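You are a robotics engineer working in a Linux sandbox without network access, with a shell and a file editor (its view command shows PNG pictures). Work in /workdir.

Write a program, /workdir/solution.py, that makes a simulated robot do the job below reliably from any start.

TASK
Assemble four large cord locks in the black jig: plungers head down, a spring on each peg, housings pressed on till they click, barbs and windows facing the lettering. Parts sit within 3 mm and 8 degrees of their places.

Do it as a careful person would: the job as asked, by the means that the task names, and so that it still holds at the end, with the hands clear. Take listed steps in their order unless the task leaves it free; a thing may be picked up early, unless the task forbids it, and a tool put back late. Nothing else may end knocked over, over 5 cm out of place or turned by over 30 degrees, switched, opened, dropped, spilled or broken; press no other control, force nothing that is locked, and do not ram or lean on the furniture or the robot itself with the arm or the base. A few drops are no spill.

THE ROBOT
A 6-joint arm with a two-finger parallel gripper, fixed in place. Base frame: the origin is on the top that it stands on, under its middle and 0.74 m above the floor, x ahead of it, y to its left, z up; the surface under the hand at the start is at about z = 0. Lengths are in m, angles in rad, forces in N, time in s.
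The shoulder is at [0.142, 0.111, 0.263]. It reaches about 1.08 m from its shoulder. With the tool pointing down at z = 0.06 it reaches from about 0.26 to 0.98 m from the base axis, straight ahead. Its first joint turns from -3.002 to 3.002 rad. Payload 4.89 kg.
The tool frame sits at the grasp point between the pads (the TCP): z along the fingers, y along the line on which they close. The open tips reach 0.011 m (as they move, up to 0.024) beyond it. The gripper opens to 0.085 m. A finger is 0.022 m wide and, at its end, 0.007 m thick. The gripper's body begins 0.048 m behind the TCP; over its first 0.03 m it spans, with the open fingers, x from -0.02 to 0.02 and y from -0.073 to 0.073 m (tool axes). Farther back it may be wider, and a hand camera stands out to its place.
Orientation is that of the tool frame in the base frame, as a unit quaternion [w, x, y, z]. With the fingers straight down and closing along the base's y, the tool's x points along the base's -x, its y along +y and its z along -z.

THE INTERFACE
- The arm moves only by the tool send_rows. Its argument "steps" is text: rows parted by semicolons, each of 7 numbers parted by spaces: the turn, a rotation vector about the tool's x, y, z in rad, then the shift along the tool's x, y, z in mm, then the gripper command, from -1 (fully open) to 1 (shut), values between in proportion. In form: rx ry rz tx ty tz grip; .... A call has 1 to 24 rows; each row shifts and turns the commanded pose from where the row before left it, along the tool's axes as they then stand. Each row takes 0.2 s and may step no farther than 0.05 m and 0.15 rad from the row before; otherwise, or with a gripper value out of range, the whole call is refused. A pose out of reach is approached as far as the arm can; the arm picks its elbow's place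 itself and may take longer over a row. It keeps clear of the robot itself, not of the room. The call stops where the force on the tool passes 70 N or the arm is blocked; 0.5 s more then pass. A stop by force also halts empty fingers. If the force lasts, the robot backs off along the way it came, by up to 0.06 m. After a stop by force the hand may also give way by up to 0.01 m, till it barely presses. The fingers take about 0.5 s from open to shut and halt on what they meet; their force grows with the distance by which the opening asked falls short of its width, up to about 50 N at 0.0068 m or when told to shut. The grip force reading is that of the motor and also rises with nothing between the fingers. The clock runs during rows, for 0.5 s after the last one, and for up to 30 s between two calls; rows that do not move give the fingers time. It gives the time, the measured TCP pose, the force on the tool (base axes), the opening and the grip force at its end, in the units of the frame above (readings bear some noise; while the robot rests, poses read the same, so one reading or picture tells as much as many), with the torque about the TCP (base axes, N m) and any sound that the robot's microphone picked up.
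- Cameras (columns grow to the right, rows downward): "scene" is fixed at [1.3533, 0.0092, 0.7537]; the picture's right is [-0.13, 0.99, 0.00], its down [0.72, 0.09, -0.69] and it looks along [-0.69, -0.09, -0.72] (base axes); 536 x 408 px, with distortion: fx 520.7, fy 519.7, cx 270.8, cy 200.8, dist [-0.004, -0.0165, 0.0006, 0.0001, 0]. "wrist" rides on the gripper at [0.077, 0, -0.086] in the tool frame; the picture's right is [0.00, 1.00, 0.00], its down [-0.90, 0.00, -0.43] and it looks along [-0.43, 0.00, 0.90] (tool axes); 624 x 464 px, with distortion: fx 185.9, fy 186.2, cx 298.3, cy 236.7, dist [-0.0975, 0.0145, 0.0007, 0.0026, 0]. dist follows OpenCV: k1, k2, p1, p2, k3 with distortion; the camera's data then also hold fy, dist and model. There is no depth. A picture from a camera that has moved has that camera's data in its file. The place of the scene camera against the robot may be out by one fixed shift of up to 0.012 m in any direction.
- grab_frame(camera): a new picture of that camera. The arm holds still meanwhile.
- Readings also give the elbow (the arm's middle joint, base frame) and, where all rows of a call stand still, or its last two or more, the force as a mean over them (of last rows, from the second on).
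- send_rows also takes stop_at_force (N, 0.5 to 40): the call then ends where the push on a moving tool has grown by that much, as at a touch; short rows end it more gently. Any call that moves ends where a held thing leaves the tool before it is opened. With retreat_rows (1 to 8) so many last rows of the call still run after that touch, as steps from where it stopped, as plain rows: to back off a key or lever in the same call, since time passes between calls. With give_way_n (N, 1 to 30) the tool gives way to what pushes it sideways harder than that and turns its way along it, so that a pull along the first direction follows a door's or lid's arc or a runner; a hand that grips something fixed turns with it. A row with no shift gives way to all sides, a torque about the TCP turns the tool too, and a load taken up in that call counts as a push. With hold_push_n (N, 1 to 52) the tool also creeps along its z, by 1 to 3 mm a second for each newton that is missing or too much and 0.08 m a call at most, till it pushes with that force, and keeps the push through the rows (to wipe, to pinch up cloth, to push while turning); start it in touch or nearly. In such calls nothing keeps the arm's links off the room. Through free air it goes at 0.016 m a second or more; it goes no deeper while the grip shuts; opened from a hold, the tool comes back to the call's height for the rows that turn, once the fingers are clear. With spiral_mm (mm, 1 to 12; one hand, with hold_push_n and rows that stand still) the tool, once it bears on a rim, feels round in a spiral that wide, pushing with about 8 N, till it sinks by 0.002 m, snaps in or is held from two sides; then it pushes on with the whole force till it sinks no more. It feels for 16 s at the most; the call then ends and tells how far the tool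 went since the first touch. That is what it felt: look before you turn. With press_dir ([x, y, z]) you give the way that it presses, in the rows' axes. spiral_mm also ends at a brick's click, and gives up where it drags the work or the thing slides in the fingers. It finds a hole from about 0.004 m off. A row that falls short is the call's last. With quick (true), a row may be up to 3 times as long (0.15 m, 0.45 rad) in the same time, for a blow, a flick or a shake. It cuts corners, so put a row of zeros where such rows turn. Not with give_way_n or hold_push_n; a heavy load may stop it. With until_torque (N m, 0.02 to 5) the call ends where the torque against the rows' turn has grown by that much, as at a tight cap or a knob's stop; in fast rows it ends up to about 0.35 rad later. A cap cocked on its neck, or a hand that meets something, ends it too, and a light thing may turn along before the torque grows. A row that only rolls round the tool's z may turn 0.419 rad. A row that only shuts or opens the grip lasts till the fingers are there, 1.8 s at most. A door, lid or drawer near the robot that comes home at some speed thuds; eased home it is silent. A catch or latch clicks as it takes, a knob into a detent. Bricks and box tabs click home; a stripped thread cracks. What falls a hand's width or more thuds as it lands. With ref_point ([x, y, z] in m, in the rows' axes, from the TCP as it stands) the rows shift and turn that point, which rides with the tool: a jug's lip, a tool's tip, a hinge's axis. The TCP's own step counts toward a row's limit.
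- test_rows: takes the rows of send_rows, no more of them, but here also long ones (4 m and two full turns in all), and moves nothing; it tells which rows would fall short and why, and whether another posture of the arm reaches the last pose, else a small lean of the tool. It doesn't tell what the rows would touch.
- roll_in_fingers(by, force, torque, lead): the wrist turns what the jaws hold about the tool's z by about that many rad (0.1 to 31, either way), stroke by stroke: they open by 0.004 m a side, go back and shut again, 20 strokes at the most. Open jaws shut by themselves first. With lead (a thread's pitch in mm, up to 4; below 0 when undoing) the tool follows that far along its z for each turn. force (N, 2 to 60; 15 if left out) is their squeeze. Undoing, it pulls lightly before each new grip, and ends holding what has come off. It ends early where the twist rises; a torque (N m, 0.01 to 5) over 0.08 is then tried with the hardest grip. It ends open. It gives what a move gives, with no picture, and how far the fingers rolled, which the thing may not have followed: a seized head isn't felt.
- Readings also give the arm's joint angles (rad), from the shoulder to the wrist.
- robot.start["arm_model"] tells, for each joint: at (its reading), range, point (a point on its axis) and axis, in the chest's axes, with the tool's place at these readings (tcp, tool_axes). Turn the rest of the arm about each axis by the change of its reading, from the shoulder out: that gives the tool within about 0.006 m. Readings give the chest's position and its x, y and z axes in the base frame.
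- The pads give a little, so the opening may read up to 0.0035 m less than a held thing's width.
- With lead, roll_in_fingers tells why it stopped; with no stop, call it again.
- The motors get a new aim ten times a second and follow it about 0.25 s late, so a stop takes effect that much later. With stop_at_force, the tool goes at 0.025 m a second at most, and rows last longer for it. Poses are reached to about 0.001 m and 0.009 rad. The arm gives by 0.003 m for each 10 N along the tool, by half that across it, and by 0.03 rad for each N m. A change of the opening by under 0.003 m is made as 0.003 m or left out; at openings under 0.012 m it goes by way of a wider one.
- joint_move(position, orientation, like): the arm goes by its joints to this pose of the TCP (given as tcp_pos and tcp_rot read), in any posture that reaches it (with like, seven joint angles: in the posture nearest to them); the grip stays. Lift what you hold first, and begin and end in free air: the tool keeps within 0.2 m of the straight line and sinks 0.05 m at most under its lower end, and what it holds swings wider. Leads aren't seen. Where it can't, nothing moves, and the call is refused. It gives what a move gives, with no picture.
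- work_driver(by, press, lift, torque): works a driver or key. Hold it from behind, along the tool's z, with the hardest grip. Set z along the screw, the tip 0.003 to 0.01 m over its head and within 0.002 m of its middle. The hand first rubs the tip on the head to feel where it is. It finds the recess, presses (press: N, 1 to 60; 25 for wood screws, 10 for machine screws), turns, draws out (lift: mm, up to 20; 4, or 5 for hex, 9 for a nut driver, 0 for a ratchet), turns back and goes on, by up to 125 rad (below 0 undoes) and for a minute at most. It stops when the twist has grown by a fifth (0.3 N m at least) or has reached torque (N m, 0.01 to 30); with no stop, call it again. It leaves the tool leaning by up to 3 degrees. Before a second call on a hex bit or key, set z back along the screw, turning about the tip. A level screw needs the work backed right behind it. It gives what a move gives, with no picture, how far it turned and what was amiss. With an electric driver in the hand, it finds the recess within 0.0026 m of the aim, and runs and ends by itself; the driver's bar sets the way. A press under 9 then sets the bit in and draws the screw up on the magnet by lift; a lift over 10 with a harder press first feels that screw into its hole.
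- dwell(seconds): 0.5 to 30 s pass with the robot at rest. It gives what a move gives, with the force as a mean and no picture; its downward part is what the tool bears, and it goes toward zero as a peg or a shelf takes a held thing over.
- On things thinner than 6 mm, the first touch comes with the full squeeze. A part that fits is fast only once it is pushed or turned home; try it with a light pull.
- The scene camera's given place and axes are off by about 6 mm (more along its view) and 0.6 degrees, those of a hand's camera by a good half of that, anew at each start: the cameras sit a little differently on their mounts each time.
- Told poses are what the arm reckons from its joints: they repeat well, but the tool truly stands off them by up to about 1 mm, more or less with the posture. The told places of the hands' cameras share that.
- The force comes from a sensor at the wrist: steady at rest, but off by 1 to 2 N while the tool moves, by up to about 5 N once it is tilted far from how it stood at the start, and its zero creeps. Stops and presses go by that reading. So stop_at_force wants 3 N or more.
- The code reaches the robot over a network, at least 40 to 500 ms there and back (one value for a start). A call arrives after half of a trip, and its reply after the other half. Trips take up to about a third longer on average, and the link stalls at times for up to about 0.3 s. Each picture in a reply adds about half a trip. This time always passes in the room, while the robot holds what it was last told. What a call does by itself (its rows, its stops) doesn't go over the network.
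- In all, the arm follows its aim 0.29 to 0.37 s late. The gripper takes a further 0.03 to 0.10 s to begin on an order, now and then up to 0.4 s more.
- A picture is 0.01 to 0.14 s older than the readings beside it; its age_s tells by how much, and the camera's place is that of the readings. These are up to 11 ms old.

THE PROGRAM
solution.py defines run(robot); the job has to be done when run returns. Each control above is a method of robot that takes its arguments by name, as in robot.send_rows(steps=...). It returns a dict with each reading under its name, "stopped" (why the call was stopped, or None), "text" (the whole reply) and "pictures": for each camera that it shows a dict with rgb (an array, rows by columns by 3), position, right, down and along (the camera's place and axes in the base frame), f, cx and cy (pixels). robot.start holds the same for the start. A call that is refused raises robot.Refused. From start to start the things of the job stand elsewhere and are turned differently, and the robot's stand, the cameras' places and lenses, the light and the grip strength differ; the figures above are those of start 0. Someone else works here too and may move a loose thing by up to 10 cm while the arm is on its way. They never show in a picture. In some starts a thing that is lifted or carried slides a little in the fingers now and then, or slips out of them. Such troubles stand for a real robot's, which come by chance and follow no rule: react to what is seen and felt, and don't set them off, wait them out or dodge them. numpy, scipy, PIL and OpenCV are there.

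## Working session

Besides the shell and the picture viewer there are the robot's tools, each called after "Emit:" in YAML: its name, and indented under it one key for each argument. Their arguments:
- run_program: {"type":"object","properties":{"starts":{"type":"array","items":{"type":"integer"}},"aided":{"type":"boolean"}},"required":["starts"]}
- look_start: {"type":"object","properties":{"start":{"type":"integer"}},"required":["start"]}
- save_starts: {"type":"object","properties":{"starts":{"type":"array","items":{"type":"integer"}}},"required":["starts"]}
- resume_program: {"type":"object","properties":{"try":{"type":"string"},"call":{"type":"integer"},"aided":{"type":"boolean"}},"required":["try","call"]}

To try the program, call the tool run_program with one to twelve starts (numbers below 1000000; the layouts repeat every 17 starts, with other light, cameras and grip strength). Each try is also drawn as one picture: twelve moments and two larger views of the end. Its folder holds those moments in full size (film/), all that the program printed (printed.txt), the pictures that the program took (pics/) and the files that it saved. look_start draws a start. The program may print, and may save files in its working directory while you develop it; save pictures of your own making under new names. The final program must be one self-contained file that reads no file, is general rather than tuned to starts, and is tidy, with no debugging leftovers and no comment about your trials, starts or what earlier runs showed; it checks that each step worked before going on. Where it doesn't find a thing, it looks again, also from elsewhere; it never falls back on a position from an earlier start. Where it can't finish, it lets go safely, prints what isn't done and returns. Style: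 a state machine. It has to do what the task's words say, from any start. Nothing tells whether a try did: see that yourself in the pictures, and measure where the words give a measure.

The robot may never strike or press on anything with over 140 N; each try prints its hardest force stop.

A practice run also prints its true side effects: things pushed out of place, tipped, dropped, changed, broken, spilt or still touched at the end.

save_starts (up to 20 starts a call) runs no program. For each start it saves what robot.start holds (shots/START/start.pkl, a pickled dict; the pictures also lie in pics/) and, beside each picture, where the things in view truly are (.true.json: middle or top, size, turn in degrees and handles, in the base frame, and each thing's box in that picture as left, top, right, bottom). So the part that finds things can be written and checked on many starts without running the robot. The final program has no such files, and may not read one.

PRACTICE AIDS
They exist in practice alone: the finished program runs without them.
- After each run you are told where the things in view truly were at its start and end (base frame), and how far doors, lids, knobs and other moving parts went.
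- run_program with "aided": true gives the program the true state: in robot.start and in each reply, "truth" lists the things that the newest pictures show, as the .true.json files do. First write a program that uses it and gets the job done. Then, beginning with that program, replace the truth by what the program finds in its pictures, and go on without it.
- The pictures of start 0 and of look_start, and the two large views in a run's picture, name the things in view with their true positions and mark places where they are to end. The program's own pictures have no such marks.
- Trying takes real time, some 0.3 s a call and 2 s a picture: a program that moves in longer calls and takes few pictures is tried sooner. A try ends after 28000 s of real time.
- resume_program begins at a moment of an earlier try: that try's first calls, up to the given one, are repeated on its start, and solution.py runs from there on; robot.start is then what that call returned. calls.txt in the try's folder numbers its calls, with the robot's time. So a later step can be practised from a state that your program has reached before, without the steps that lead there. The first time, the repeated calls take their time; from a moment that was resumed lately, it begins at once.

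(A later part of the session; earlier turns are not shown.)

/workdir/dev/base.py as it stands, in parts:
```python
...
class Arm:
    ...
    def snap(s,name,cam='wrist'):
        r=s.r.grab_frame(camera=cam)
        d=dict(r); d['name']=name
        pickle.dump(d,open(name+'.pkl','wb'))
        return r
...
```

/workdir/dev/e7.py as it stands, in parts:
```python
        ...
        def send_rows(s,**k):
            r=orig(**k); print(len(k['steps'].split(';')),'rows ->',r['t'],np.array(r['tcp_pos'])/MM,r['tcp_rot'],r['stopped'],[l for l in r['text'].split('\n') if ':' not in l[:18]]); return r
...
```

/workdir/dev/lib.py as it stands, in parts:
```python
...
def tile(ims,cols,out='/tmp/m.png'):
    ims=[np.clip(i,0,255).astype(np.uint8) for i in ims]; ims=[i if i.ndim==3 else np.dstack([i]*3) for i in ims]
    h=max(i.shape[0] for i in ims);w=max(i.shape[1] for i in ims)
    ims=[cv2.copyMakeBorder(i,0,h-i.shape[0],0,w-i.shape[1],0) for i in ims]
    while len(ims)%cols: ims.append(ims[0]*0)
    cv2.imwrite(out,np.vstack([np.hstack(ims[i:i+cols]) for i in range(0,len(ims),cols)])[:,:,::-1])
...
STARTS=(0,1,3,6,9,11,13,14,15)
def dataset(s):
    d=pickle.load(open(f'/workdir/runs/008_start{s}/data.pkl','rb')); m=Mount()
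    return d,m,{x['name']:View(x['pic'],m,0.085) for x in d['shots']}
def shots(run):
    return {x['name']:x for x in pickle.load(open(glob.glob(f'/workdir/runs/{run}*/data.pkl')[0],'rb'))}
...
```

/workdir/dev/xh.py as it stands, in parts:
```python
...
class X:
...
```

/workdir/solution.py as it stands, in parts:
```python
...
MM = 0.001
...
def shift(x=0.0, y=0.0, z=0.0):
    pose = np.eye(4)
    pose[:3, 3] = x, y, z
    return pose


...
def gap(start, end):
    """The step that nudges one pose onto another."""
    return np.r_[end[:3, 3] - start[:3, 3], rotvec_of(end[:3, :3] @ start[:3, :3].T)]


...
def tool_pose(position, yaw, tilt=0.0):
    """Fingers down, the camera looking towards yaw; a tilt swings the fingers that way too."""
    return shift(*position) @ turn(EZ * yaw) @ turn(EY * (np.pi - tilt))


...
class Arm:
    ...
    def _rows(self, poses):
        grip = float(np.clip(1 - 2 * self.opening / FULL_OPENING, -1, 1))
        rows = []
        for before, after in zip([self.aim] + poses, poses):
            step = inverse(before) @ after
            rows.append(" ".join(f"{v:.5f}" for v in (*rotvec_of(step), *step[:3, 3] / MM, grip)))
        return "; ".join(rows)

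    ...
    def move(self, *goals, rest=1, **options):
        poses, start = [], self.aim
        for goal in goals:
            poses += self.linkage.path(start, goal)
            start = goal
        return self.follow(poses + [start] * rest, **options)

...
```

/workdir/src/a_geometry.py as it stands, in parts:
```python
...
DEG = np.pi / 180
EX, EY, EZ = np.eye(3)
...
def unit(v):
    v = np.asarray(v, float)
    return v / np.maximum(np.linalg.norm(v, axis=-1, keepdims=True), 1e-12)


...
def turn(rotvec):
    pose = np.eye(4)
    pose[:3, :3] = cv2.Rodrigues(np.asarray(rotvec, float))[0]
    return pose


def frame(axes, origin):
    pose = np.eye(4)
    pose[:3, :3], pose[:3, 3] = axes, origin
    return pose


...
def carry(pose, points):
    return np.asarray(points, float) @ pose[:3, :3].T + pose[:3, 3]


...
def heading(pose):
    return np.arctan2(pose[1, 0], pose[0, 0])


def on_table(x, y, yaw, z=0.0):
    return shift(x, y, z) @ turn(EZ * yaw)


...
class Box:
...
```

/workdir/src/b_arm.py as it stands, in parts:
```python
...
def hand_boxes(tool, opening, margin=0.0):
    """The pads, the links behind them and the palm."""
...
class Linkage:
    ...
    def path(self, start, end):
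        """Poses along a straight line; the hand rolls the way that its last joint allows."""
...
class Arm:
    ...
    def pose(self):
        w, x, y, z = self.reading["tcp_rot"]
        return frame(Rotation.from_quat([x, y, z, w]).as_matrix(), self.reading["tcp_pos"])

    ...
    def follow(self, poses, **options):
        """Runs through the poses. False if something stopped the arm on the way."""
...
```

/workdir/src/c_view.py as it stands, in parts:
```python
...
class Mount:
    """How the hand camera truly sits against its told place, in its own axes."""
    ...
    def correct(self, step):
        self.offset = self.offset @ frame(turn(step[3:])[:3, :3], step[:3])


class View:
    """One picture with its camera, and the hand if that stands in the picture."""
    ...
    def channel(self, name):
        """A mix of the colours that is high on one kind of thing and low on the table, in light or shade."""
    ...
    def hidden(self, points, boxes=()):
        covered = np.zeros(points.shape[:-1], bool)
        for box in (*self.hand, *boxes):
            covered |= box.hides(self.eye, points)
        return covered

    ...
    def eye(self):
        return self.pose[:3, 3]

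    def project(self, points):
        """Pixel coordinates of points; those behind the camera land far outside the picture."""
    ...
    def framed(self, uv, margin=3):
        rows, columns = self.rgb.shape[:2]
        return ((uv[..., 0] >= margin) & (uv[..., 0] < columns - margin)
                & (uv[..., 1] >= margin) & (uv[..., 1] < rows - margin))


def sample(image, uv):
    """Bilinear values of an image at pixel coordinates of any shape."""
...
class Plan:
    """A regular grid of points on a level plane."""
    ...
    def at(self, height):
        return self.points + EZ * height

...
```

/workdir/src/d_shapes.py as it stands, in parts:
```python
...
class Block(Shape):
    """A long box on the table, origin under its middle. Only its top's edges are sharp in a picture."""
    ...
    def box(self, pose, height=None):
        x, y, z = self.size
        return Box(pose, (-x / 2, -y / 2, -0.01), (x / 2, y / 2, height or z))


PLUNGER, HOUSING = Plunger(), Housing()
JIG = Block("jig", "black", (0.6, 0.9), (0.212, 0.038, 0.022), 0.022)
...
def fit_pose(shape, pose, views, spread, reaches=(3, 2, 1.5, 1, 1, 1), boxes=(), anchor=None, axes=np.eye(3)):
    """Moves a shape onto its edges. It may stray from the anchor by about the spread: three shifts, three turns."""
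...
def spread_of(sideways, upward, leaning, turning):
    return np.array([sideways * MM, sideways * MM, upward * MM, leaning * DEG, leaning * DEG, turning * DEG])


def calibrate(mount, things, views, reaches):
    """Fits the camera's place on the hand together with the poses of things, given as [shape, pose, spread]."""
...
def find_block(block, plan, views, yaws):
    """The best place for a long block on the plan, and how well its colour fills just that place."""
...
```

Emit:
resume_program:
  try: "009_start0"
  call: 43
  aided: true

```text
start 0: the program ran to its end; ended at 215 s after 83 calls; force stops 0; side effects: big plunger is still touched; picture: runs/016_start0/film.png
truly, at the start (base frame, m): large lock plunger middle [0.851, -0.18, 0.012], turned -144.0 degrees; large lock plunger middle [0.866, 0.027, 0.012], turned -42.0 degrees; large lock plunger middle [0.741, -0.105, 0.012], turned 2.0 degrees; large lock plunger middle [0.943, -0.121, 0.012], turned -125.0 degrees; large lock housing middle [0.769, 0.043, 0.007], turned 9.0 degrees; large lock housing middle [0.694, 0.0, 0.007], turned -161.0 degrees; large lock housing middle [0.924, -0.182, 0.007], turned -148.0 degrees; large lock housing middle [0.51, -0.013, 0.007], turned 140.0 degrees; yellow cord tip middle [0.484, -0.164, 0.006], turned -180.0 degrees; yellow cord tip middle [0.442, -0.164, 0.006], turned -180.0 degrees; spring rack middle [0.609, -0.077, 0.011], turned -178.0 degrees; yellow drawcord middle [0.464, -0.077, 0.003]; red cord tip middle [0.398, -0.164, 0.006], turned -180.0 degrees; housing rack middle [0.751, -0.235, 0.011], turned -180.0 degrees; red cord tip middle [0.356, -0.164, 0.006], turned -180.0 degrees; red drawcord middle [0.377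, -0.077, 0.003]
truly, at the end (base frame, m): large lock plunger middle [0.851, -0.18, 0.012], turned -144.0 degrees; large lock spring middle [0.666, -0.075, 0.023], turned -178.0 degrees; large lock plunger middle [0.826, -0.143, 0.041], turned -180.0 degrees; large lock plunger middle [0.741, -0.105, 0.012], turned 2.0 degrees; large lock plunger middle [0.943, -0.121, 0.012], turned -125.0 degrees; large lock housing middle [0.769, 0.043, 0.007], turned 9.0 degrees; large lock housing middle [0.694, 0.0, 0.007], turned -161.0 degrees; large lock housing middle [0.924, -0.182, 0.007], turned -148.0 degrees; large lock housing middle [0.51, -0.013, 0.007], turned 140.0 degrees; plunger rack middle [0.856, -0.05, 0.007], turned -180.0 degrees; housing rack middle [0.751, -0.235, 0.011], turned -180.0 degrees; spring rack middle [0.609, -0.077, 0.011], turned -178.0 degrees; leaflet middle [0.839, -0.397, 0.133], turned 174.0 degrees; yellow cord tip middle [0.484, -0.164, 0.006], turned -180.0 degrees; yellow drawcord middle [0.464, -0.077, 0.003]; yellow cord tip middle [0.442, -0.164, 0.006], turned -180.0 degrees
(0, 0) [-0.1   0.14] -> [  0.1   -0.86 -12.2 ] [0.4, 0.0, 0.4] [('pl', 0.028, 1)]
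(0, 0.8) [0.   1.04] -> [ 0.3   0.14 -7.5 ] [1.2, -1.0, 0.8] [('pl', 0.033, 0)]
(0, -0.8) [ 0.6  -1.26] -> [  0.2   -1.06 -12.3 ] [0.5, -0.7, 0.3] [('pl', 0.028, 0)]
(0, 1.3) [0.1  1.34] -> [ 0.3   1.44 -6.2 ] [0.7, -0.2, 1.1] [('pl', 0.034, 0)]
(0, -1.3) [ 0.4  -1.96] -> [ 0.8  -1.56 -7.3 ] [0.7, -0.5, 0.3] [('pl', 0.033, 0)]
(0, 1.9) [0.7  1.64] -> [ 1.1   1.54 -6.3 ] [0.8, -0.8, 0.5] [('pl', 0.034, 0)]
(0, -1.9) [ 0.4  -1.96] -> [ 0.4  -1.56 -7.2 ] [0.8, 0.2, 0.7] [('pl', 0.033, 0)]
(0.8, 0) [ 0.5  -0.26] -> [ 0.5  -0.46 -9.4 ] [0.2, -0.9, 0.9] [('pl', 0.031, 0)]
(-0.8, 0) [-1.   -0.46] -> [ -0.6   -0.56 -12.  ] [0.6, 0.1, 0.0] [('pl', 0.028, 0)]
(1.4, 0) [1.3  0.24] -> [ 1.2  -0.26 -8.9 ] [-0.1, -1.1, 0.5] [('pl', 0.032, 0)]
(-1.4, 0) [-1.2  -0.26] -> [ -0.8   -0.56 -10.1 ] [2.4, -1.2, -0.7] [('pl', 0.031, 0)]
(2.2, 0) [2.2  0.24] -> [ 2.   -0.26 -8.4 ] [0.6, -1.3, 0.4] [('pl', 0.032, 0)]
(-2.2, 0) [-1.6  -0.86] -> [ -0.7   -0.96 -10.6 ] [4.1, -1.1, -1.1] [('pl', 0.03, 0)]
(3.2, 0) [3.4  0.14] -> [ 3.3   0.04 -7.3 ] [0.5, -0.6, 1.0] [('pl', 0.033, 0)]
(-3.2, 0) [-3.3   0.34] -> [-3.2  -0.16 -7.5 ] [0.7, -1.1, 0.4] [('pl', 0.033, 0)]
```

```bash
cd /workdir
cat > dev/e12.py <<'E'
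def run(robot):
    x=X(robot); arm=x.arm; arm.opening=0
    rng=np.random.default_rng(0)
    def raw(poses,**k):
        arm.reading=robot.send_rows(steps=arm._rows(poses),**k); arm.aim=poses[-1]
    for c in ([.83,-.144,.10],[.6,-.2,.10]):
        base=tool_pose(c,0); arm.move(base); arm.move(base)
        for mode in ('down','side','dither','ring','ring2'):
            E=[];D=[]
            for k in range(7):
                g=shift(*rng.uniform(-2,2,2)*MM,0)@base
                o=lambda a,b,c: shift(a*MM,b*MM,c*MM)@g
                if mode=='down': P=[o(0,0,5),o(0,0,5),o(0,0,2.5),g,g]
                if mode=='side': P=[o(0,5,5),o(0,5,5),o(0,2.5,5),o(0,0,5),o(0,0,5),o(0,0,2.5),g,g]
                if mode=='dither': P=[o(0,3,6),o(0,3,6),o(0,-2,5),o(0,-2,5),o(0,1.2,4),o(0,1.2,4),o(0,0,2),o(0,0,2),g,g]
                if mode=='ring': P=[o(0,0,30),o(0,0,30),o(0,0,20),o(0,0,10),o(0,0,5),g,g]
                if mode=='ring2': P=[o(0,0,5),o(0,0,5),o(0,0,2.5)]+[g]*10
                raw(P); E.append(gap(g,arm.pose)[:3]/MM)
                raw([o(0,0,-1),o(0,0,-2),o(0,0,-3)],stop_at_force=4); D.append(gap(o(0,0,-3),arm.pose)[:3]/MM)
            print(mode,'mean',np.mean(E,0),'sd',np.std(E,0),' after descent',np.mean(D,0),np.std(D,0),'change sd',np.std(np.subtract(D,E),0))
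E
cat src/*.py dev/xh.py dev/e12.py > solution.py
```

```text
(no output)
```

Emit:
run_program:
  starts: [0,20]

```text
start 0: the program ran to its end; ended at 277 s after 144 calls; force stops 0; side effects: none; picture: runs/017_start0/film.png
truly, at the start (base frame, m): large lock plunger middle [0.851, -0.18, 0.012], turned -144.0 degrees; large lock plunger middle [0.866, 0.027, 0.012], turned -42.0 degrees; large lock plunger middle [0.741, -0.105, 0.012], turned 2.0 degrees; large lock plunger middle [0.943, -0.121, 0.012], turned -125.0 degrees; large lock housing middle [0.769, 0.043, 0.007], turned 9.0 degrees; large lock housing middle [0.694, 0.0, 0.007], turned -161.0 degrees; large lock housing middle [0.924, -0.182, 0.007], turned -148.0 degrees; large lock housing middle [0.51, -0.013, 0.007], turned 140.0 degrees; yellow cord tip middle [0.484, -0.164, 0.006], turned -180.0 degrees; yellow cord tip middle [0.442, -0.164, 0.006], turned -180.0 degrees; spring rack middle [0.609, -0.077, 0.011], turned -178.0 degrees; yellow drawcord middle [0.464, -0.077, 0.003]; red cord tip middle [0.398, -0.164, 0.006], turned -180.0 degrees; housing rack middle [0.751, -0.235, 0.011], turned -180.0 degrees; red cord tip middle [0.356, -0.164, 0.006], turned -180.0 degrees; red drawcord middle [0.377, -0.077, 0.003]
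truly, at the end (base frame, m): large lock plunger middle [0.851, -0.18, 0.012], turned -144.0 degrees; large lock spring middle [0.666, -0.075, 0.023], turned -178.0 degrees; large lock plunger middle [0.866, 0.027, 0.012], turned -42.0 degrees; large lock spring middle [0.628, -0.077, 0.023], turned -178.0 degrees; large lock plunger middle [0.741, -0.105, 0.012], turned 2.0 degrees; large lock spring middle [0.59, -0.078, 0.023], turned -178.0 degrees; large lock plunger middle [0.943, -0.121, 0.012], turned -125.0 degrees; large lock spring middle [0.552, -0.08, 0.023], turned -178.0 degrees; large lock housing middle [0.769, 0.043, 0.007], turned 9.0 degrees; large lock housing middle [0.694, 0.0, 0.007], turned -161.0 degrees; large lock housing middle [0.924, -0.182, 0.007], turned -148.0 degrees; large lock housing middle [0.51, -0.013, 0.007], turned 140.0 degrees; spring rack middle [0.609, -0.077, 0.011], turned -178.0 degrees; yellow cord tip middle [0.484, -0.164, 0.006], turned -180.0 degrees; housing rack middle [0.751, -0.235, 0.011], turned -180.0 degrees; yellow cord tip middle [0.442, -0.164, 0.006], turned -180.0 degrees
down mean [-0.44  0.17  0.09] sd [0.2  0.21 0.26]  after descent [-0.38  0.16  0.19] [0.11 0.23 0.16] change sd [0.12 0.24 0.31]
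side mean [-0.12  0.19  0.14] sd [0.2  0.08 0.2 ]  after descent [-0.05  0.16  0.26] [0.23 0.14 0.18] change sd [0.17 0.09 0.11]
dither mean [-0.14  0.15  0.16] sd [0.22 0.38 0.07]  after descent [-0.1   0.18  0.09] [0.18 0.32 0.08] change sd [0.13 0.15 0.07]
ring mean [-0.13  0.41 -0.  ] sd [0.22 0.13 0.28]  after descent [-0.1   0.37  0.07] [0.24 0.11 0.13] change sd [0.18 0.14 0.22]
ring2 mean [-0.28  0.36  0.14] sd [0.17 0.23 0.15]  after descent [-0.14  0.34  0.23] [0.1  0.13 0.18] change sd [0.09 0.16 0.25]
down mean [-0.3  -0.01  0.07] sd [0.21 0.19 0.17]  after descent [-0.26  0.03  0.04] [0.14 0.19 0.19] change sd [0.13 0.1  0.19]
side mean [-0.34  0.18  0.1 ] sd [0.28 0.2  0.21]  after descent [-0.26  0.24  0.1 ] [0.27 0.16 0.22] change sd [0.13 0.16 0.25]
dither mean [-0.29  0.52  0.04] sd [0.22 0.21 0.19]  after descent [-0.23  0.5   0.06] [0.24 0.15 0.23] change sd [0.07 0.12 0.36]
ring mean [-0.14  0.29  0.03] sd [0.15 0.2  0.17]  after descent [-0.12  0.32  0.06] [0.16 0.13 0.18] change sd [0.16 0.13 0.22]
ring2 mean [-0.2   0.29  0.17] sd [0.28 0.22 0.29]  after descent [-0.29  0.26  0.09] [0.3  0.31 0.24] change sd [0.1  0.18 0.35]

start 20: the program ran to its end; ended at 263 s after 144 calls; force stops 0; side effects: none; picture: runs/017_start20/film.png
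truly, at the start (base frame, m): large lock plunger middle [0.949, 0.012, 0.012], turned 123.0 degrees; large lock plunger middle [0.773, -0.005, 0.012], turned -64.0 degrees; large lock plunger middle [0.773, -0.093, 0.012], turned 145.0 degrees; large lock plunger middle [0.959, -0.204, 0.012], turned 132.0 degrees; large lock housing middle [0.906, -0.202, 0.012], turned 116.0 degrees; large lock housing middle [0.883, -0.166, 0.007], turned 84.0 degrees; large lock housing middle [0.541, -0.141, 0.007], turned 134.0 degrees; large lock housing middle [0.786, -0.284, 0.007], turned -64.0 degrees; yellow drawcord middle [0.415, -0.078, 0.003]; spring rack middle [0.561, -0.028, 0.011], turned 174.0 degrees; red drawcord middle [0.328, -0.078, 0.003]; yellow cord tip middle [0.435, -0.164, 0.006], turned 180.0 degrees; yellow cord tip middle [0.393, -0.164, 0.006], turned 180.0 degrees; red cord tip middle [0.349, -0.164, 0.006], turned 180.0 degrees; white drawcord middle [0.243, -0.078, 0.003]; red cord tip middle [0.307, -0.164, 0.006], turned 180.0 degrees
truly, at the end (base frame, m): large lock plunger middle [0.949, 0.012, 0.012], turned 123.0 degrees; large lock spring middle [0.618, -0.034, 0.023], turned 174.0 degrees; large lock plunger middle [0.773, -0.005, 0.012], turned -64.0 degrees; large lock spring middle [0.58, -0.03, 0.023], turned 174.0 degrees; large lock plunger middle [0.773, -0.093, 0.012], turned 145.0 degrees; large lock spring middle [0.542, -0.026, 0.023], turned 174.0 degrees; large lock plunger middle [0.959, -0.204, 0.012], turned 132.0 degrees; large lock spring middle [0.504, -0.021, 0.023], turned 174.0 degrees; large lock housing middle [0.906, -0.202, 0.012], turned 116.0 degrees; large lock housing middle [0.883, -0.166, 0.007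], turned 84.0 degrees; large lock housing middle [0.541, -0.141, 0.007], turned 134.0 degrees; large lock housing middle [0.786, -0.284, 0.007], turned -64.0 degrees; yellow cord tip middle [0.435, -0.164, 0.006], turned 180.0 degrees; spring rack middle [0.561, -0.028, 0.011], turned 174.0 degrees; housing rack middle [0.791, -0.215, 0.011], turned 176.0 degrees; yellow cord tip middle [0.393, -0.164, 0.006], turned 180.0 degrees
down mean [-0.02  0.01  0.37] sd [0.25 0.24 0.12]  after descent [-0.04 -0.1   0.27] [0.25 0.18 0.17] change sd [0.15 0.12 0.18]
side mean [0.31 0.2  0.24] sd [0.26 0.26 0.38]  after descent [0.25 0.2  0.26] [0.21 0.2  0.39] change sd [0.12 0.23 0.43]
dither mean [ 0.23 -0.01  0.29] sd [0.39 0.14 0.11]  after descent [ 0.27 -0.12  0.11] [0.4  0.16 0.24] change sd [0.23 0.14 0.21]
ring mean [0.09 0.24 0.04] sd [0.14 0.2  0.2 ]  after descent [ 0.12  0.24 -0.01] [0.18 0.21 0.17] change sd [0.07 0.11 0.16]
ring2 mean [0.02 0.33 0.21] sd [0.19 0.22 0.34]  after descent [0.11 0.24 0.17] [0.23 0.26 0.37] change sd [0.08 0.15 0.35]
down mean [0.11 0.2  0.29] sd [0.19 0.35 0.3 ]  after descent [ 0.19  0.09 -0.  ] [0.22 0.32 0.21] change sd [0.09 0.15 0.2 ]
side mean [-0.25  0.2   0.19] sd [0.16 0.24 0.27]  after descent [-0.09  0.22  0.27] [0.16 0.25 0.22] change sd [0.13 0.16 0.45]
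dither mean [0.04 0.41 0.23] sd [0.21 0.32 0.33]  after descent [0.18 0.37 0.2 ] [0.25 0.25 0.29] change sd [0.12 0.09 0.41]
ring mean [0.2  0.39 0.1 ] sd [0.19 0.24 0.15]  after descent [ 0.25  0.42 -0.23] [0.13 0.15 0.17] change sd [0.14 0.22 0.17]
ring2 mean [0.01 0.46 0.3 ] sd [0.21 0.31 0.3 ]  after descent [0.03 0.46 0.1 ] [0.11 0.3  0.28] change sd [0.17 0.17 0.42]
```

```bash
cd /workdir
python - <<'E'
import json,glob,numpy as np
names={}
for s in range(17):
    T=[]
    for f in glob.glob(f'/workdir/shots/{s}/pics/*.true.json'):
        d=json.load(open(f)); T+= d if isinstance(d,list) else d.get('things',[])
    U={(t['name'],tuple(t['centre'])):t for t in T}
    for t in U.values(): names.setdefault(t['name'],t)
    parts=[t for t in U.values() if 'large lock' in t['name'] and 'spring' not in t['name']]
    out=[]
    for t in U.values():
        if 'holder' in t['name'] or 'sample' in t['name']:
            c=np.array(t['centre'][:2]); a=np.radians(t['yaw']); R=np.array([[np.cos(a),-np.sin(a)],[np.sin(a),np.cos(a)]])
            d=[np.linalg.norm(np.maximum(np.abs((np.array(p['centre'][:2])-c)@R)-np.array(t['size'][:2])/2,0)) for p in parts]
            out.append((t['name'],round(min(d),3)))
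    print(s,len(parts),out[:2])
for n,t in names.items(): print(n,t.get('size'),t.get('foot_top_z'))
E
```

```text
0 8 []
1 8 []
2 8 []
3 8 []
4 8 []
5 8 []
6 8 []
7 8 []
8 8 []
9 8 []
10 8 []
11 8 []
12 8 []
13 8 []
14 8 []
15 8 []
16 8 []
large lock plunger [0.032, 0.006, 0.025] [0.0, 0.025]
large lock housing [0.043, 0.014, 0.028] [0.0, 0.014]
yellow cord tip [0.012, 0.012, 0.042] [0.0, 0.012]
spring rack [0.15, 0.03, 0.021] [0.0, 0.021]
yellow drawcord None None
red cord tip [0.012, 0.012, 0.042] [0.0, 0.012]
housing rack [0.21, 0.03, 0.021] [0.0, 0.021]
red drawcord None None
large lock spring [0.005, 0.004, 0.018] [0.014, 0.032]
white cord tip [0.012, 0.012, 0.042] [0.0, 0.012]
blue cord tip [0.012, 0.012, 0.042] [-0.001, 0.013]
white drawcord None None
plunger rack [0.184, 0.03, 0.014] [0.0, 0.014]
leaflet [0.42, 0.193, 0.265] [0.0, 0.265]
```

```bash
cd /workdir && cat > /tmp/a.py <<'E'
exec(open('/workdir/dev/lib.py').read())
def truthparts(d):
    out=[]
    for t in d['truth']:
        if t['name']=='large lock plunger' and t['tilt']==0: out.append((PLUNGER,on_table(*t['centre'][:2],t['yaw']*DEG)))
        if t['name']=='large lock housing' and t['tilt']==90 and t['centre'][2]<.0075: out.append((HOUSING,on_table(*t['centre'][:2],t['yaw']*DEG,.007)@turn(EX*np.pi/2)))
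    return out
for size in ((.212,.038,.022),(.2115,.0385,.022)):
  J=Block("jig", "black", (0.6, 0.9),size,.022)
  for s in STARTS:
    d,m,V=dataset(s)
    cv=[V[k] for k in ('c0','c1','c2','c3','c4','c5')]
    plan=Plan(d['jig'],(-.17,-.08),(.17,.08),2*MM)
    sc,p=find_block(J,plan,cv[:3],heading(d['jig'])+np.arange(-8,9,2)*DEG)
    things=[[J,p,spread_of(10,.2,.05,5)]]
    calibrate(m,things,cv+[V['s1'],V['s2']],(8,6,4,3,2,1.5,1.5,1,1))
    o1=gap(np.eye(4),m.offset); j1=things[0][1]
    tp=truthparts(d)
    F=[fit_pose(sh,p,list(V.values()),spread_of(3,5,1,5)) for sh,p in tp]
    E=np.array([gap(p,f.pose)[:3] for (sh,p),f in zip(tp,F)])/MM
    things+=[[sh,frame(f.pose[:3,:3],np.r_[f.pose[:2,3],p[2,3]]),spread_of(3,.2,1,5)] for (sh,p),f in zip(tp,F)]
    calibrate(m,things,list(V.values()),(2,1.5,1,1,1))
    o2=gap(np.eye(4),m.offset)
    print(s,o1[:3]/MM,o1[3:]/DEG,'parts',E.mean(0),E.std(0),'| all',o2[:3]/MM,o2[3:]/DEG,(things[0][1]-j1)[:2,3]/MM)
E
python /tmp/a.py
```

```text
0 [-1.11 -3.5   6.24] [-0.05  0.14 -0.24] parts [ 0.91  0.19 -1.41] [0.26 0.32 0.51] | all [-1.79 -2.69  4.36] [ 0.19  0.25 -0.18] [-0.67 -0.02]
1 [ 3.41 -3.26 -3.86] [-0.2   0.09  0.19] parts [ 0.75  0.2  -0.94] [1.   0.53 0.5 ] | all [ 3.55 -2.46 -6.06] [0.01 0.03 0.11] [0.05 0.08]
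3 [ 3.54 -0.1   0.13] [ 0.09 -0.16 -0.44] parts [ 0.56 -0.31 -1.21] [0.63 0.33 0.86] | all [ 2.95  0.99 -1.77] [ 0.4  -0.06 -0.44] [-0.45 -0.05]
6 [-3.27 -3.32  7.94] [-0.24  0.09  0.14] parts [ 0.86  0.81 -1.53] [0.79 0.4  0.56] | all [-3.04 -2.59  5.74] [-0.07 -0.04 -0.09] [ 0.75 -0.17]
9 [ 1.68 -0.67  1.85] [-0.59  0.17 -0.49] parts [ 1.11  0.6  -1.74] [0.87 0.86 0.48] | all [2.01 0.07 0.09] [-0.39 -0.08 -0.19] [-0.72 -0.22]
11 [ 0.39 -5.4   2.38] [-0.48  0.29 -0.16] parts [ 0.4   0.93 -0.29] [0.91 1.07 0.64] | all [ 0.61 -4.44  0.3 ] [-0.14  0.08  0.02] [ 0.1  -0.32]
13 [ 2.98 -3.53  4.99] [-0.39  0.42 -0.11] parts [ 0.74 -0.15 -1.09] [1.29 0.7  0.51] | all [ 3.18 -2.47  2.97] [-0.12  0.25  0.09] [-0.19 -0.25]
14 [ 0.55 -1.19  1.18] [-0.06 -0.05 -0.42] parts [ 2.02  0.64 -0.44] [0.83 1.16 0.55] | all [ 0.66 -0.06 -0.49] [ 0.31 -0.15 -0.41] [-0.18 -0.2 ]
15 [0.14 1.62 9.29] [-0.2  -0.01 -0.1 ] parts [ 0.55  0.72 -1.18] [1.18 0.33 0.77] | all [0.05 2.25 7.02] [ 0.02 -0.04 -0.17] [ 0.42 -0.01]
0 [-1.23 -2.99  5.99] [ 0.06  0.19 -0.22] parts [ 0.64  0.32 -1.06] [0.41 0.33 0.54] | all [-1.68 -2.61  4.17] [ 0.21  0.24 -0.19] [-0.74 -0.04]
1 [ 3.58 -2.98 -3.79] [-0.18  0.07  0.16] parts [ 0.7   0.3  -0.55] [1.33 0.64 0.62] | all [ 3.67 -2.4  -6.08] [0.02 0.01 0.1 ] [0.19 0.07]
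3 [ 3.52  0.41 -0.14] [ 0.21 -0.13 -0.44] parts [ 0.5  -0.28 -1.11] [0.55 0.32 0.72] | all [ 3.08  1.12 -1.89] [ 0.43 -0.07 -0.45] [-0.46 -0.04]
6 [-3.26 -2.82  7.12] [-0.11  0.08  0.02] parts [ 0.76  0.59 -1.35] [0.51 0.23 0.41] | all [-3.05 -2.28  5.23] [ 0.03 -0.05 -0.14] [ 0.42 -0.14]
9 [ 1.69 -0.15  1.49] [-0.48  0.12 -0.33] parts [ 0.78  0.66 -1.28] [1.23 0.65 0.54] | all [ 1.92  0.48 -0.18] [-0.28 -0.06 -0.14] [-0.69 -0.17]
11 [ 0.49 -4.72  1.97] [-0.3   0.23 -0.01] parts [ 0.36  0.74 -0.17] [0.78 1.   0.65] | all [ 0.72 -4.28  0.16] [-0.1   0.06  0.03] [ 0.2  -0.08]
13 [ 3.02 -3.07  4.99] [-0.32  0.39  0.09] parts [ 0.49 -0.09 -0.71] [1.4  0.67 0.65] | all [ 3.21 -2.42  2.93] [-0.12  0.25  0.1 ] [ 0.01 -0.2 ]
14 [ 0.5  -0.63  0.81] [ 0.08 -0.03 -0.4 ] parts [ 1.83  0.65 -0.45] [0.73 1.04 0.53] | all [ 0.72  0.1  -0.62] [ 0.34 -0.16 -0.41] [-0.05 -0.17]
15 [0.16 2.04 8.68] [-0.1   0.   -0.14] parts [ 0.41  0.66 -0.98] [1.09 0.37 0.7 ] | all [0.17 2.37 6.84] [ 0.05 -0.07 -0.17] [-0.23 -0.06]
```

```bash
cd /workdir && cat >> dev/lib.py <<'E'
def drawbox(im,view,box,sc=1,col=(0,255,0),off=(0,0)):
    import itertools
    C=np.array(list(itertools.product((-1,1),repeat=3)))
    for a in C:
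        for b in C:
            if np.abs(a-b).sum()==2 and tuple(a)<tuple(b):
                uv=view.project(carry(box.pose,np.linspace(a,b,12)*box.half)); uv=uv[uv[:,0]>-900]
                if len(uv)>1: cv2.polylines(im,[(((uv-off)+.5)*sc).astype(np.int32)],False,col,1)
E
cat > /tmp/a.py <<'E'
exec(open('/workdir/dev/lib.py').read())
m=Mount(); m.correct(np.r_[np.array([-1.6,-2.6,4.0])*MM,np.array([.2,.24,-.2])*DEG])
S=shots('011'); S2=shots('012'); d,_,_=dataset(0)
ims=[]
for x in (S['s_lift'],S2['pre'],S['h_open'],d['shots'][3]):
    v=View(x['pic'],m); im=cv2.resize((255*(v.rgb/255)**.5).astype(np.uint8)[220:,100:500],None,fx=2.3,fy=2.3,interpolation=cv2.INTER_CUBIC)
    for b,c in zip(hand_boxes(v.tool,x['read']['gripper_width']),[(255,0,0)]+[(0,255,0),(0,255,255),(255,255,0)]*2): drawbox(im,v,b,2.3,c,(100,220))
    ims.append(im)
tile(ims,2)
E
python /tmp/a.py
```

```text
(no output)
```

View /tmp/m.png

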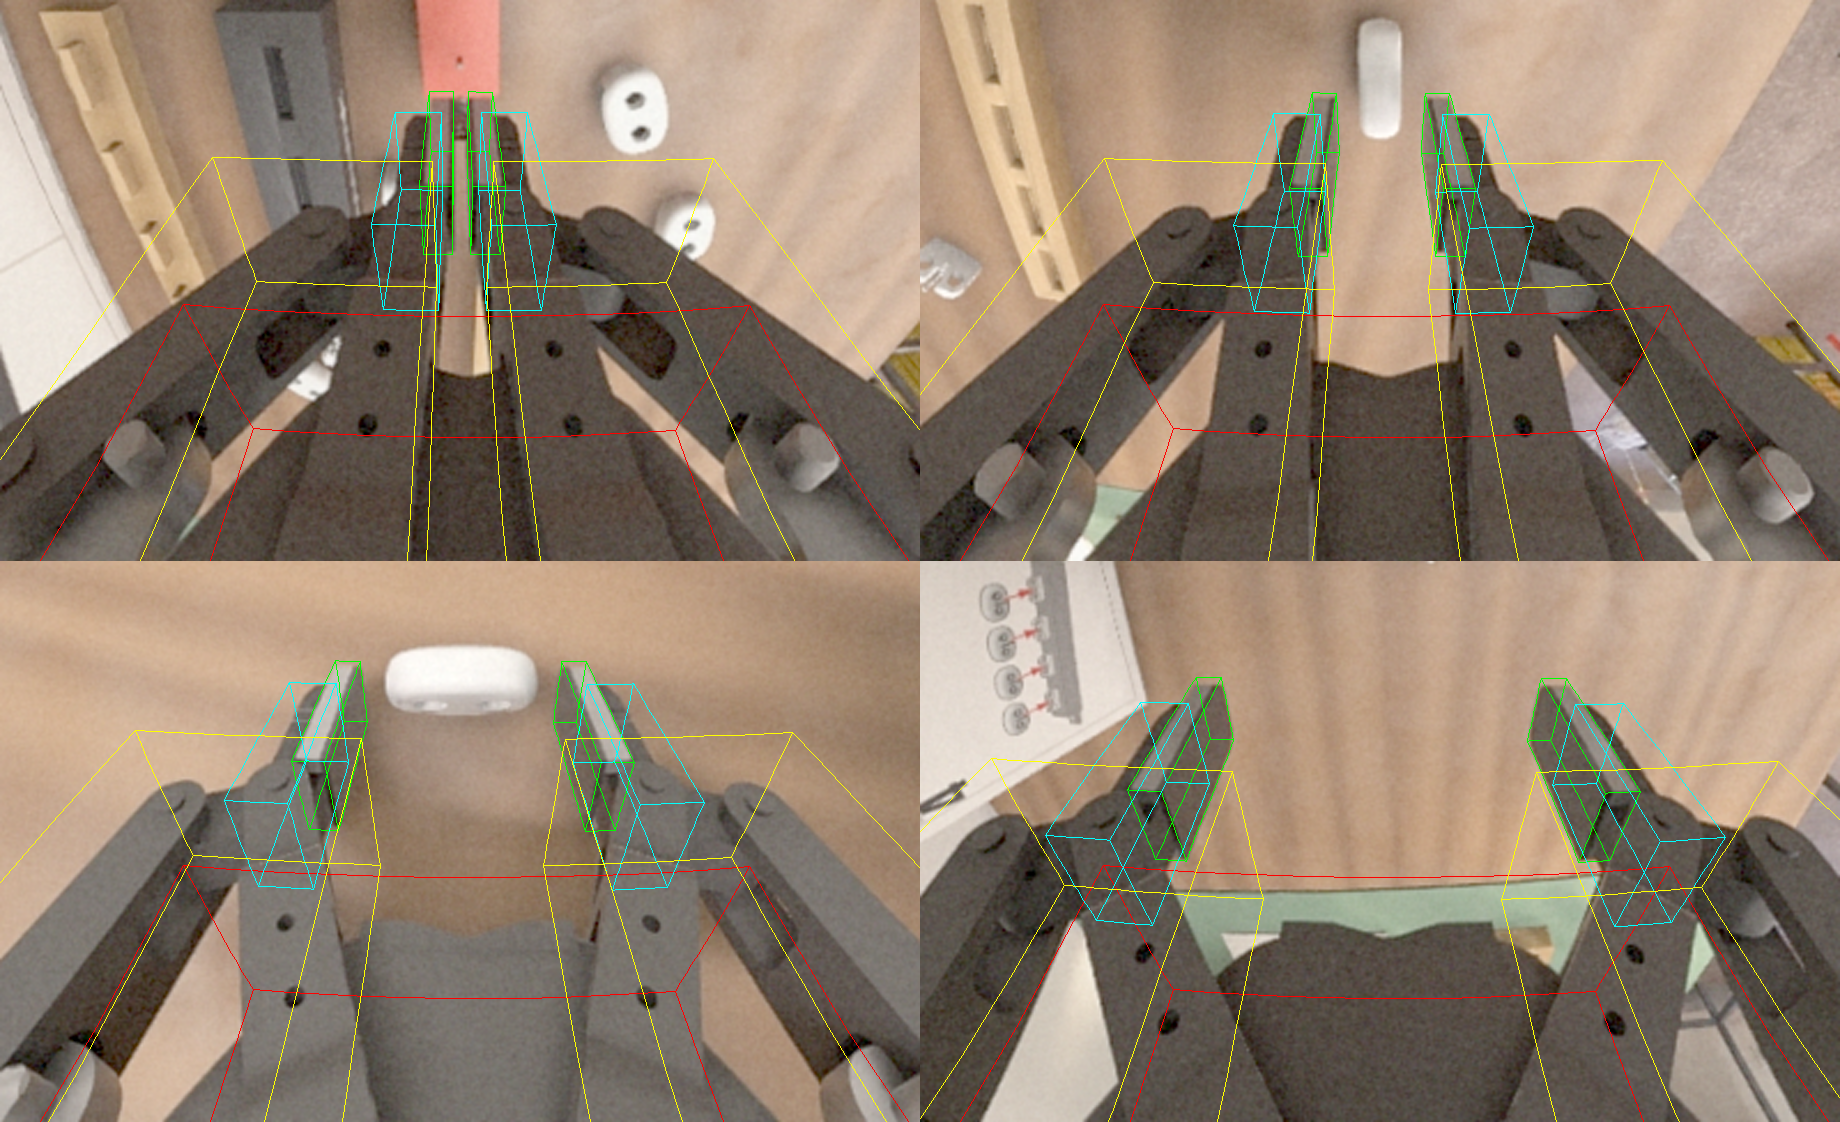

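```bash
cd /workdir && cat > /tmp/a.py <<'E'
exec(open('/workdir/dev/lib.py').read())
d,m,V=dataset(0)
m.correct(np.r_[np.array([-1.6,-2.6,4.0])*MM,np.array([.2,.24,-.2])*DEG])
st=pickle.load(open('/workdir/shots/0/start.pkl','rb'))
L=on_table(.839,-.397,174*DEG)@shift(0,-.0965,0)
ims=[]
for v in (View(st['pictures']['scene']),View(st['pictures']['wrist'],m),V['s0'],V['s1']):
    im=cv2.resize(v.rgb.astype(np.uint8),None,fx=1.5,fy=1.5,interpolation=cv2.INTER_CUBIC)
    for a,c in ((55,(255,0,0)),(65,(0,255,0))):
        drawbox(im,v,Box(L@turn(EX*a*DEG),(-.21,0,-.001),(.21,.265/np.sin(a*DEG),0)),1.5,c)
    for h,c in ((.04,(0,255,255)),(.08,(255,0,255))):
        drawbox(im,v,Box(np.eye(4),(.25,-.275,0),(.475,-.225,h)),1.5,c)
    ims.append(im)
tile(ims,2)
E
python /tmp/a.py
```

```text
(no output)
```

View /tmp/m.png

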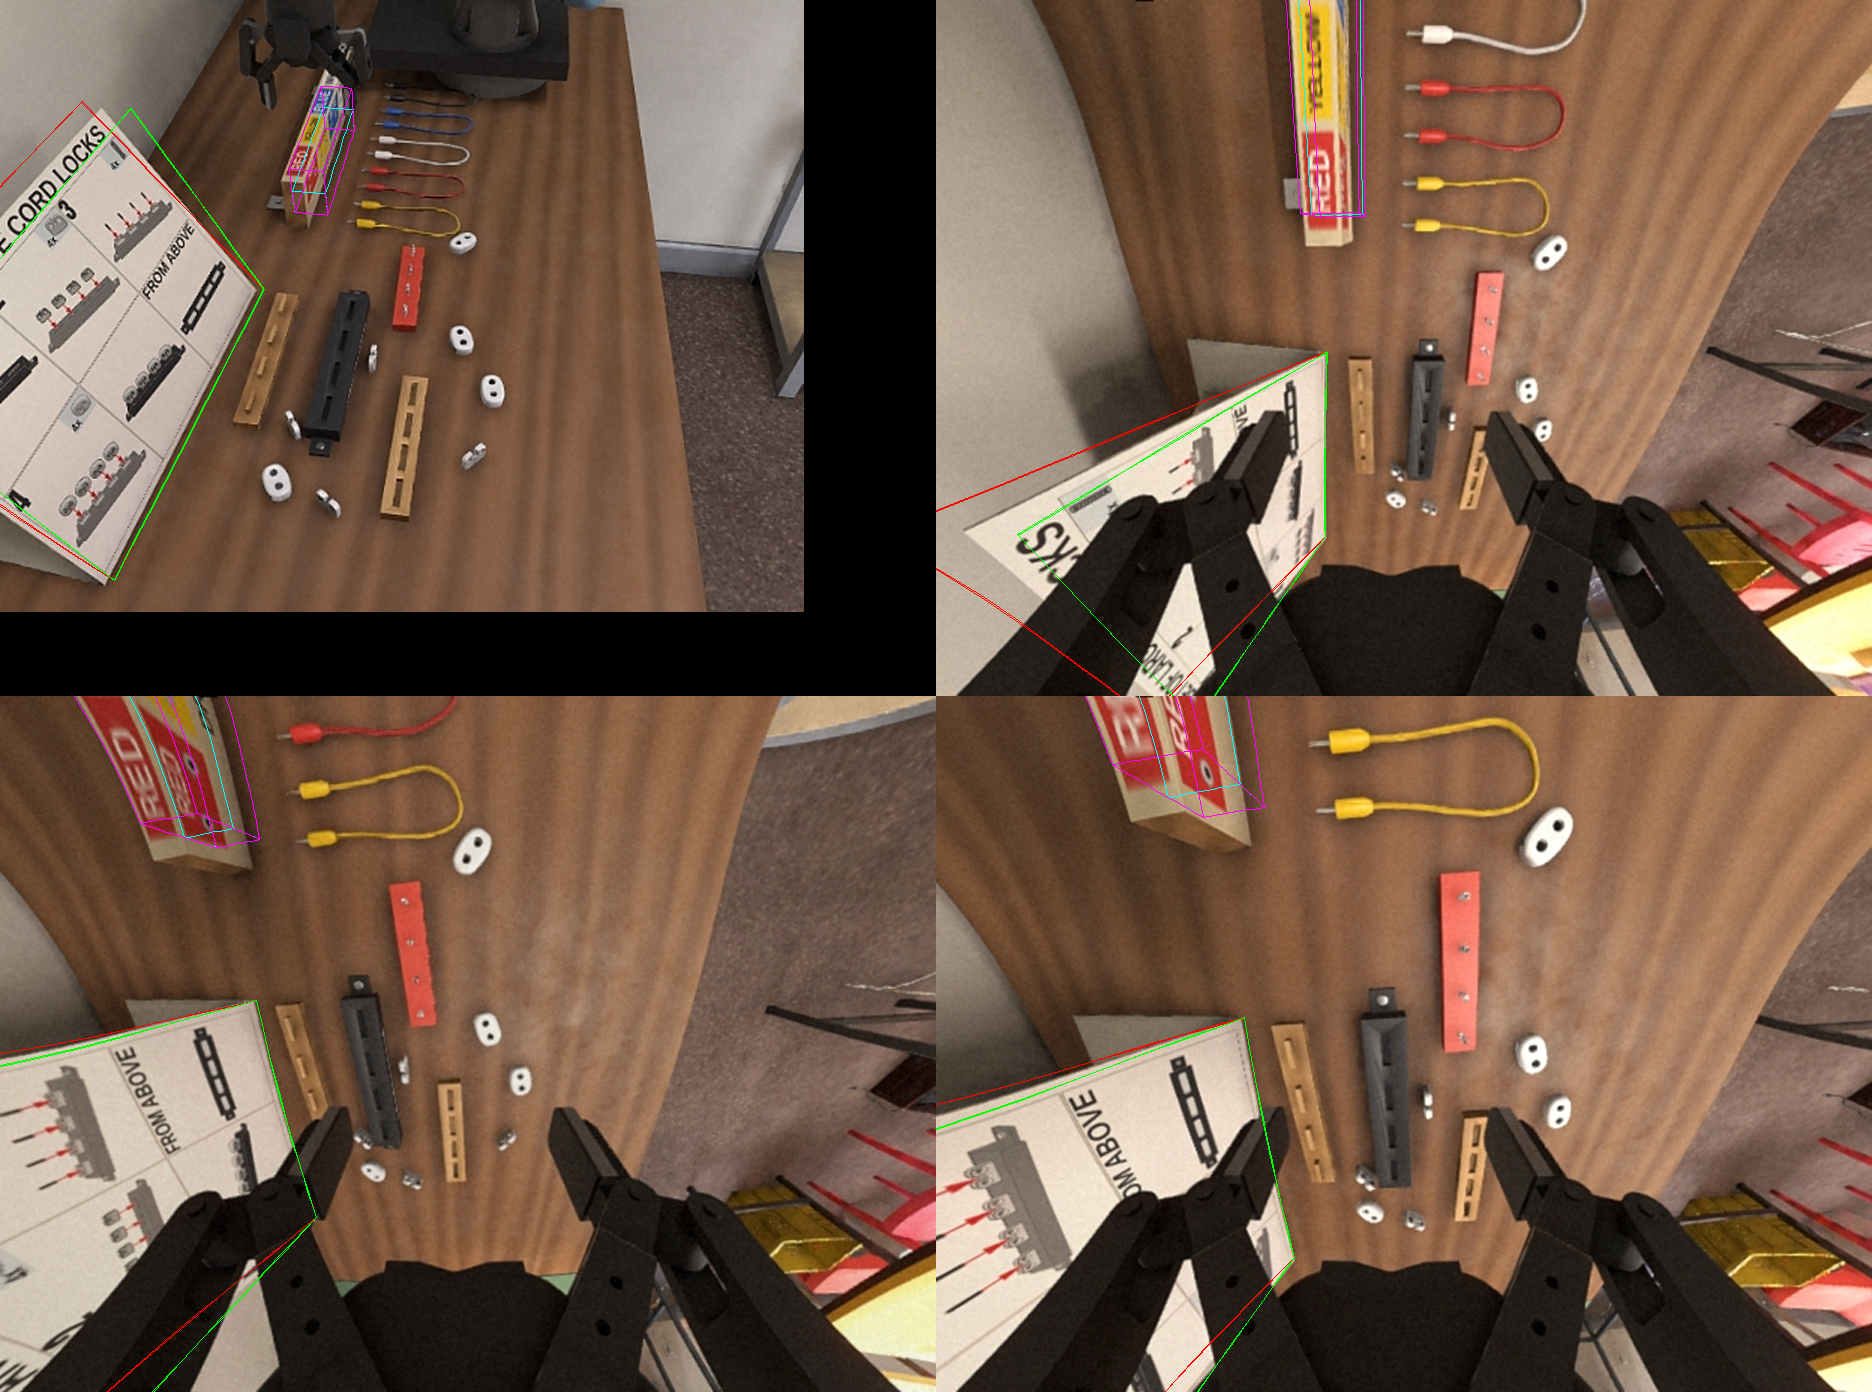

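```bash
cd /workdir && cat >> dev/lib.py <<'E'
def truthparts(d):
    out=[]
    for t in d['truth']:
        if t['name']=='large lock plunger' and t['tilt']==0: out.append((PLUNGER,on_table(*t['centre'][:2],t['yaw']*DEG)))
        if t['name']=='large lock housing' and t['tilt']==90 and t['centre'][2]<.0075: out.append((HOUSING,on_table(*t['centre'][:2],t['yaw']*DEG,.007)@turn(EX*np.pi/2)))
    return out
def calibrated(s):
    import os
    d,m,V=dataset(s); f=f'/workdir/dev/cal{s}.pkl'
    if os.path.exists(f): m.offset,jig=pickle.load(open(f,'rb')); return d,m,V,jig
    cv=[V[k] for k in ('c0','c1','c2','c3','c4','c5')]
    plan=Plan(d['jig'],(-.17,-.08),(.17,.08),2*MM)
    sc,p=find_block(JIG,plan,cv[:3],heading(d['jig'])+np.arange(-8,9,2)*DEG)
    things=[[JIG,p,spread_of(10,.2,.05,5)]]
    calibrate(m,things,cv+[V['s1'],V['s2']],(8,6,4,3,2,1.5,1.5,1,1))
    things+=[[sh,p,spread_of(3,.2,1,5)] for sh,p in truthparts(d)]
    calibrate(m,things,list(V.values()),(3,2,1.5,1,1,1))
    pickle.dump((m.offset,things[0][1]),open(f,'wb')); return d,m,V,things[0][1]
E
cat > /tmp/a.py <<'E'
exec(open('/workdir/dev/lib.py').read())
ims=[]
for s in (0,3,9,11,13,15):
    d,m,V,jig=calibrated(s)
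    plan=Plan(jig,(-.45,-.25),(.40,.35),2*MM)
    vs=[V[k] for k in V if k[0]=='s']
    W=[];B=[]
    for v in vs:
        p=plan.at(.008); uv=v.project(p); ok=v.framed(uv)&~v.hidden(p)&(unit(p-v.eye)[...,2]<-.55)
        W.append(np.where(ok,sample(v.channel('white'),uv),np.nan))
        p=plan.at(0); uv=v.project(p); ok=v.framed(uv)&~v.hidden(p)&(unit(p-v.eye)[...,2]<-.45)
        c=sample(cv2.GaussianBlur(v.rgb,(0,0),.8),uv)/v.table; r,g,b=np.moveaxis(c,-1,0)
        dev=np.hypot((b-r)/(r+.1)/.3,(g-.6*r-.4*b)/(r+.1)/.06)
        B.append(np.where(ok,dev,np.nan))
    import warnings; warnings.simplefilter('ignore')
    ims+=[np.nan_to_num(np.nanmin(W,0))*255+40,np.nan_to_num(np.nanmin(B,0),nan=1)*128]
tile(ims,4)
E
python /tmp/a.py
```

```text
(no output)
```

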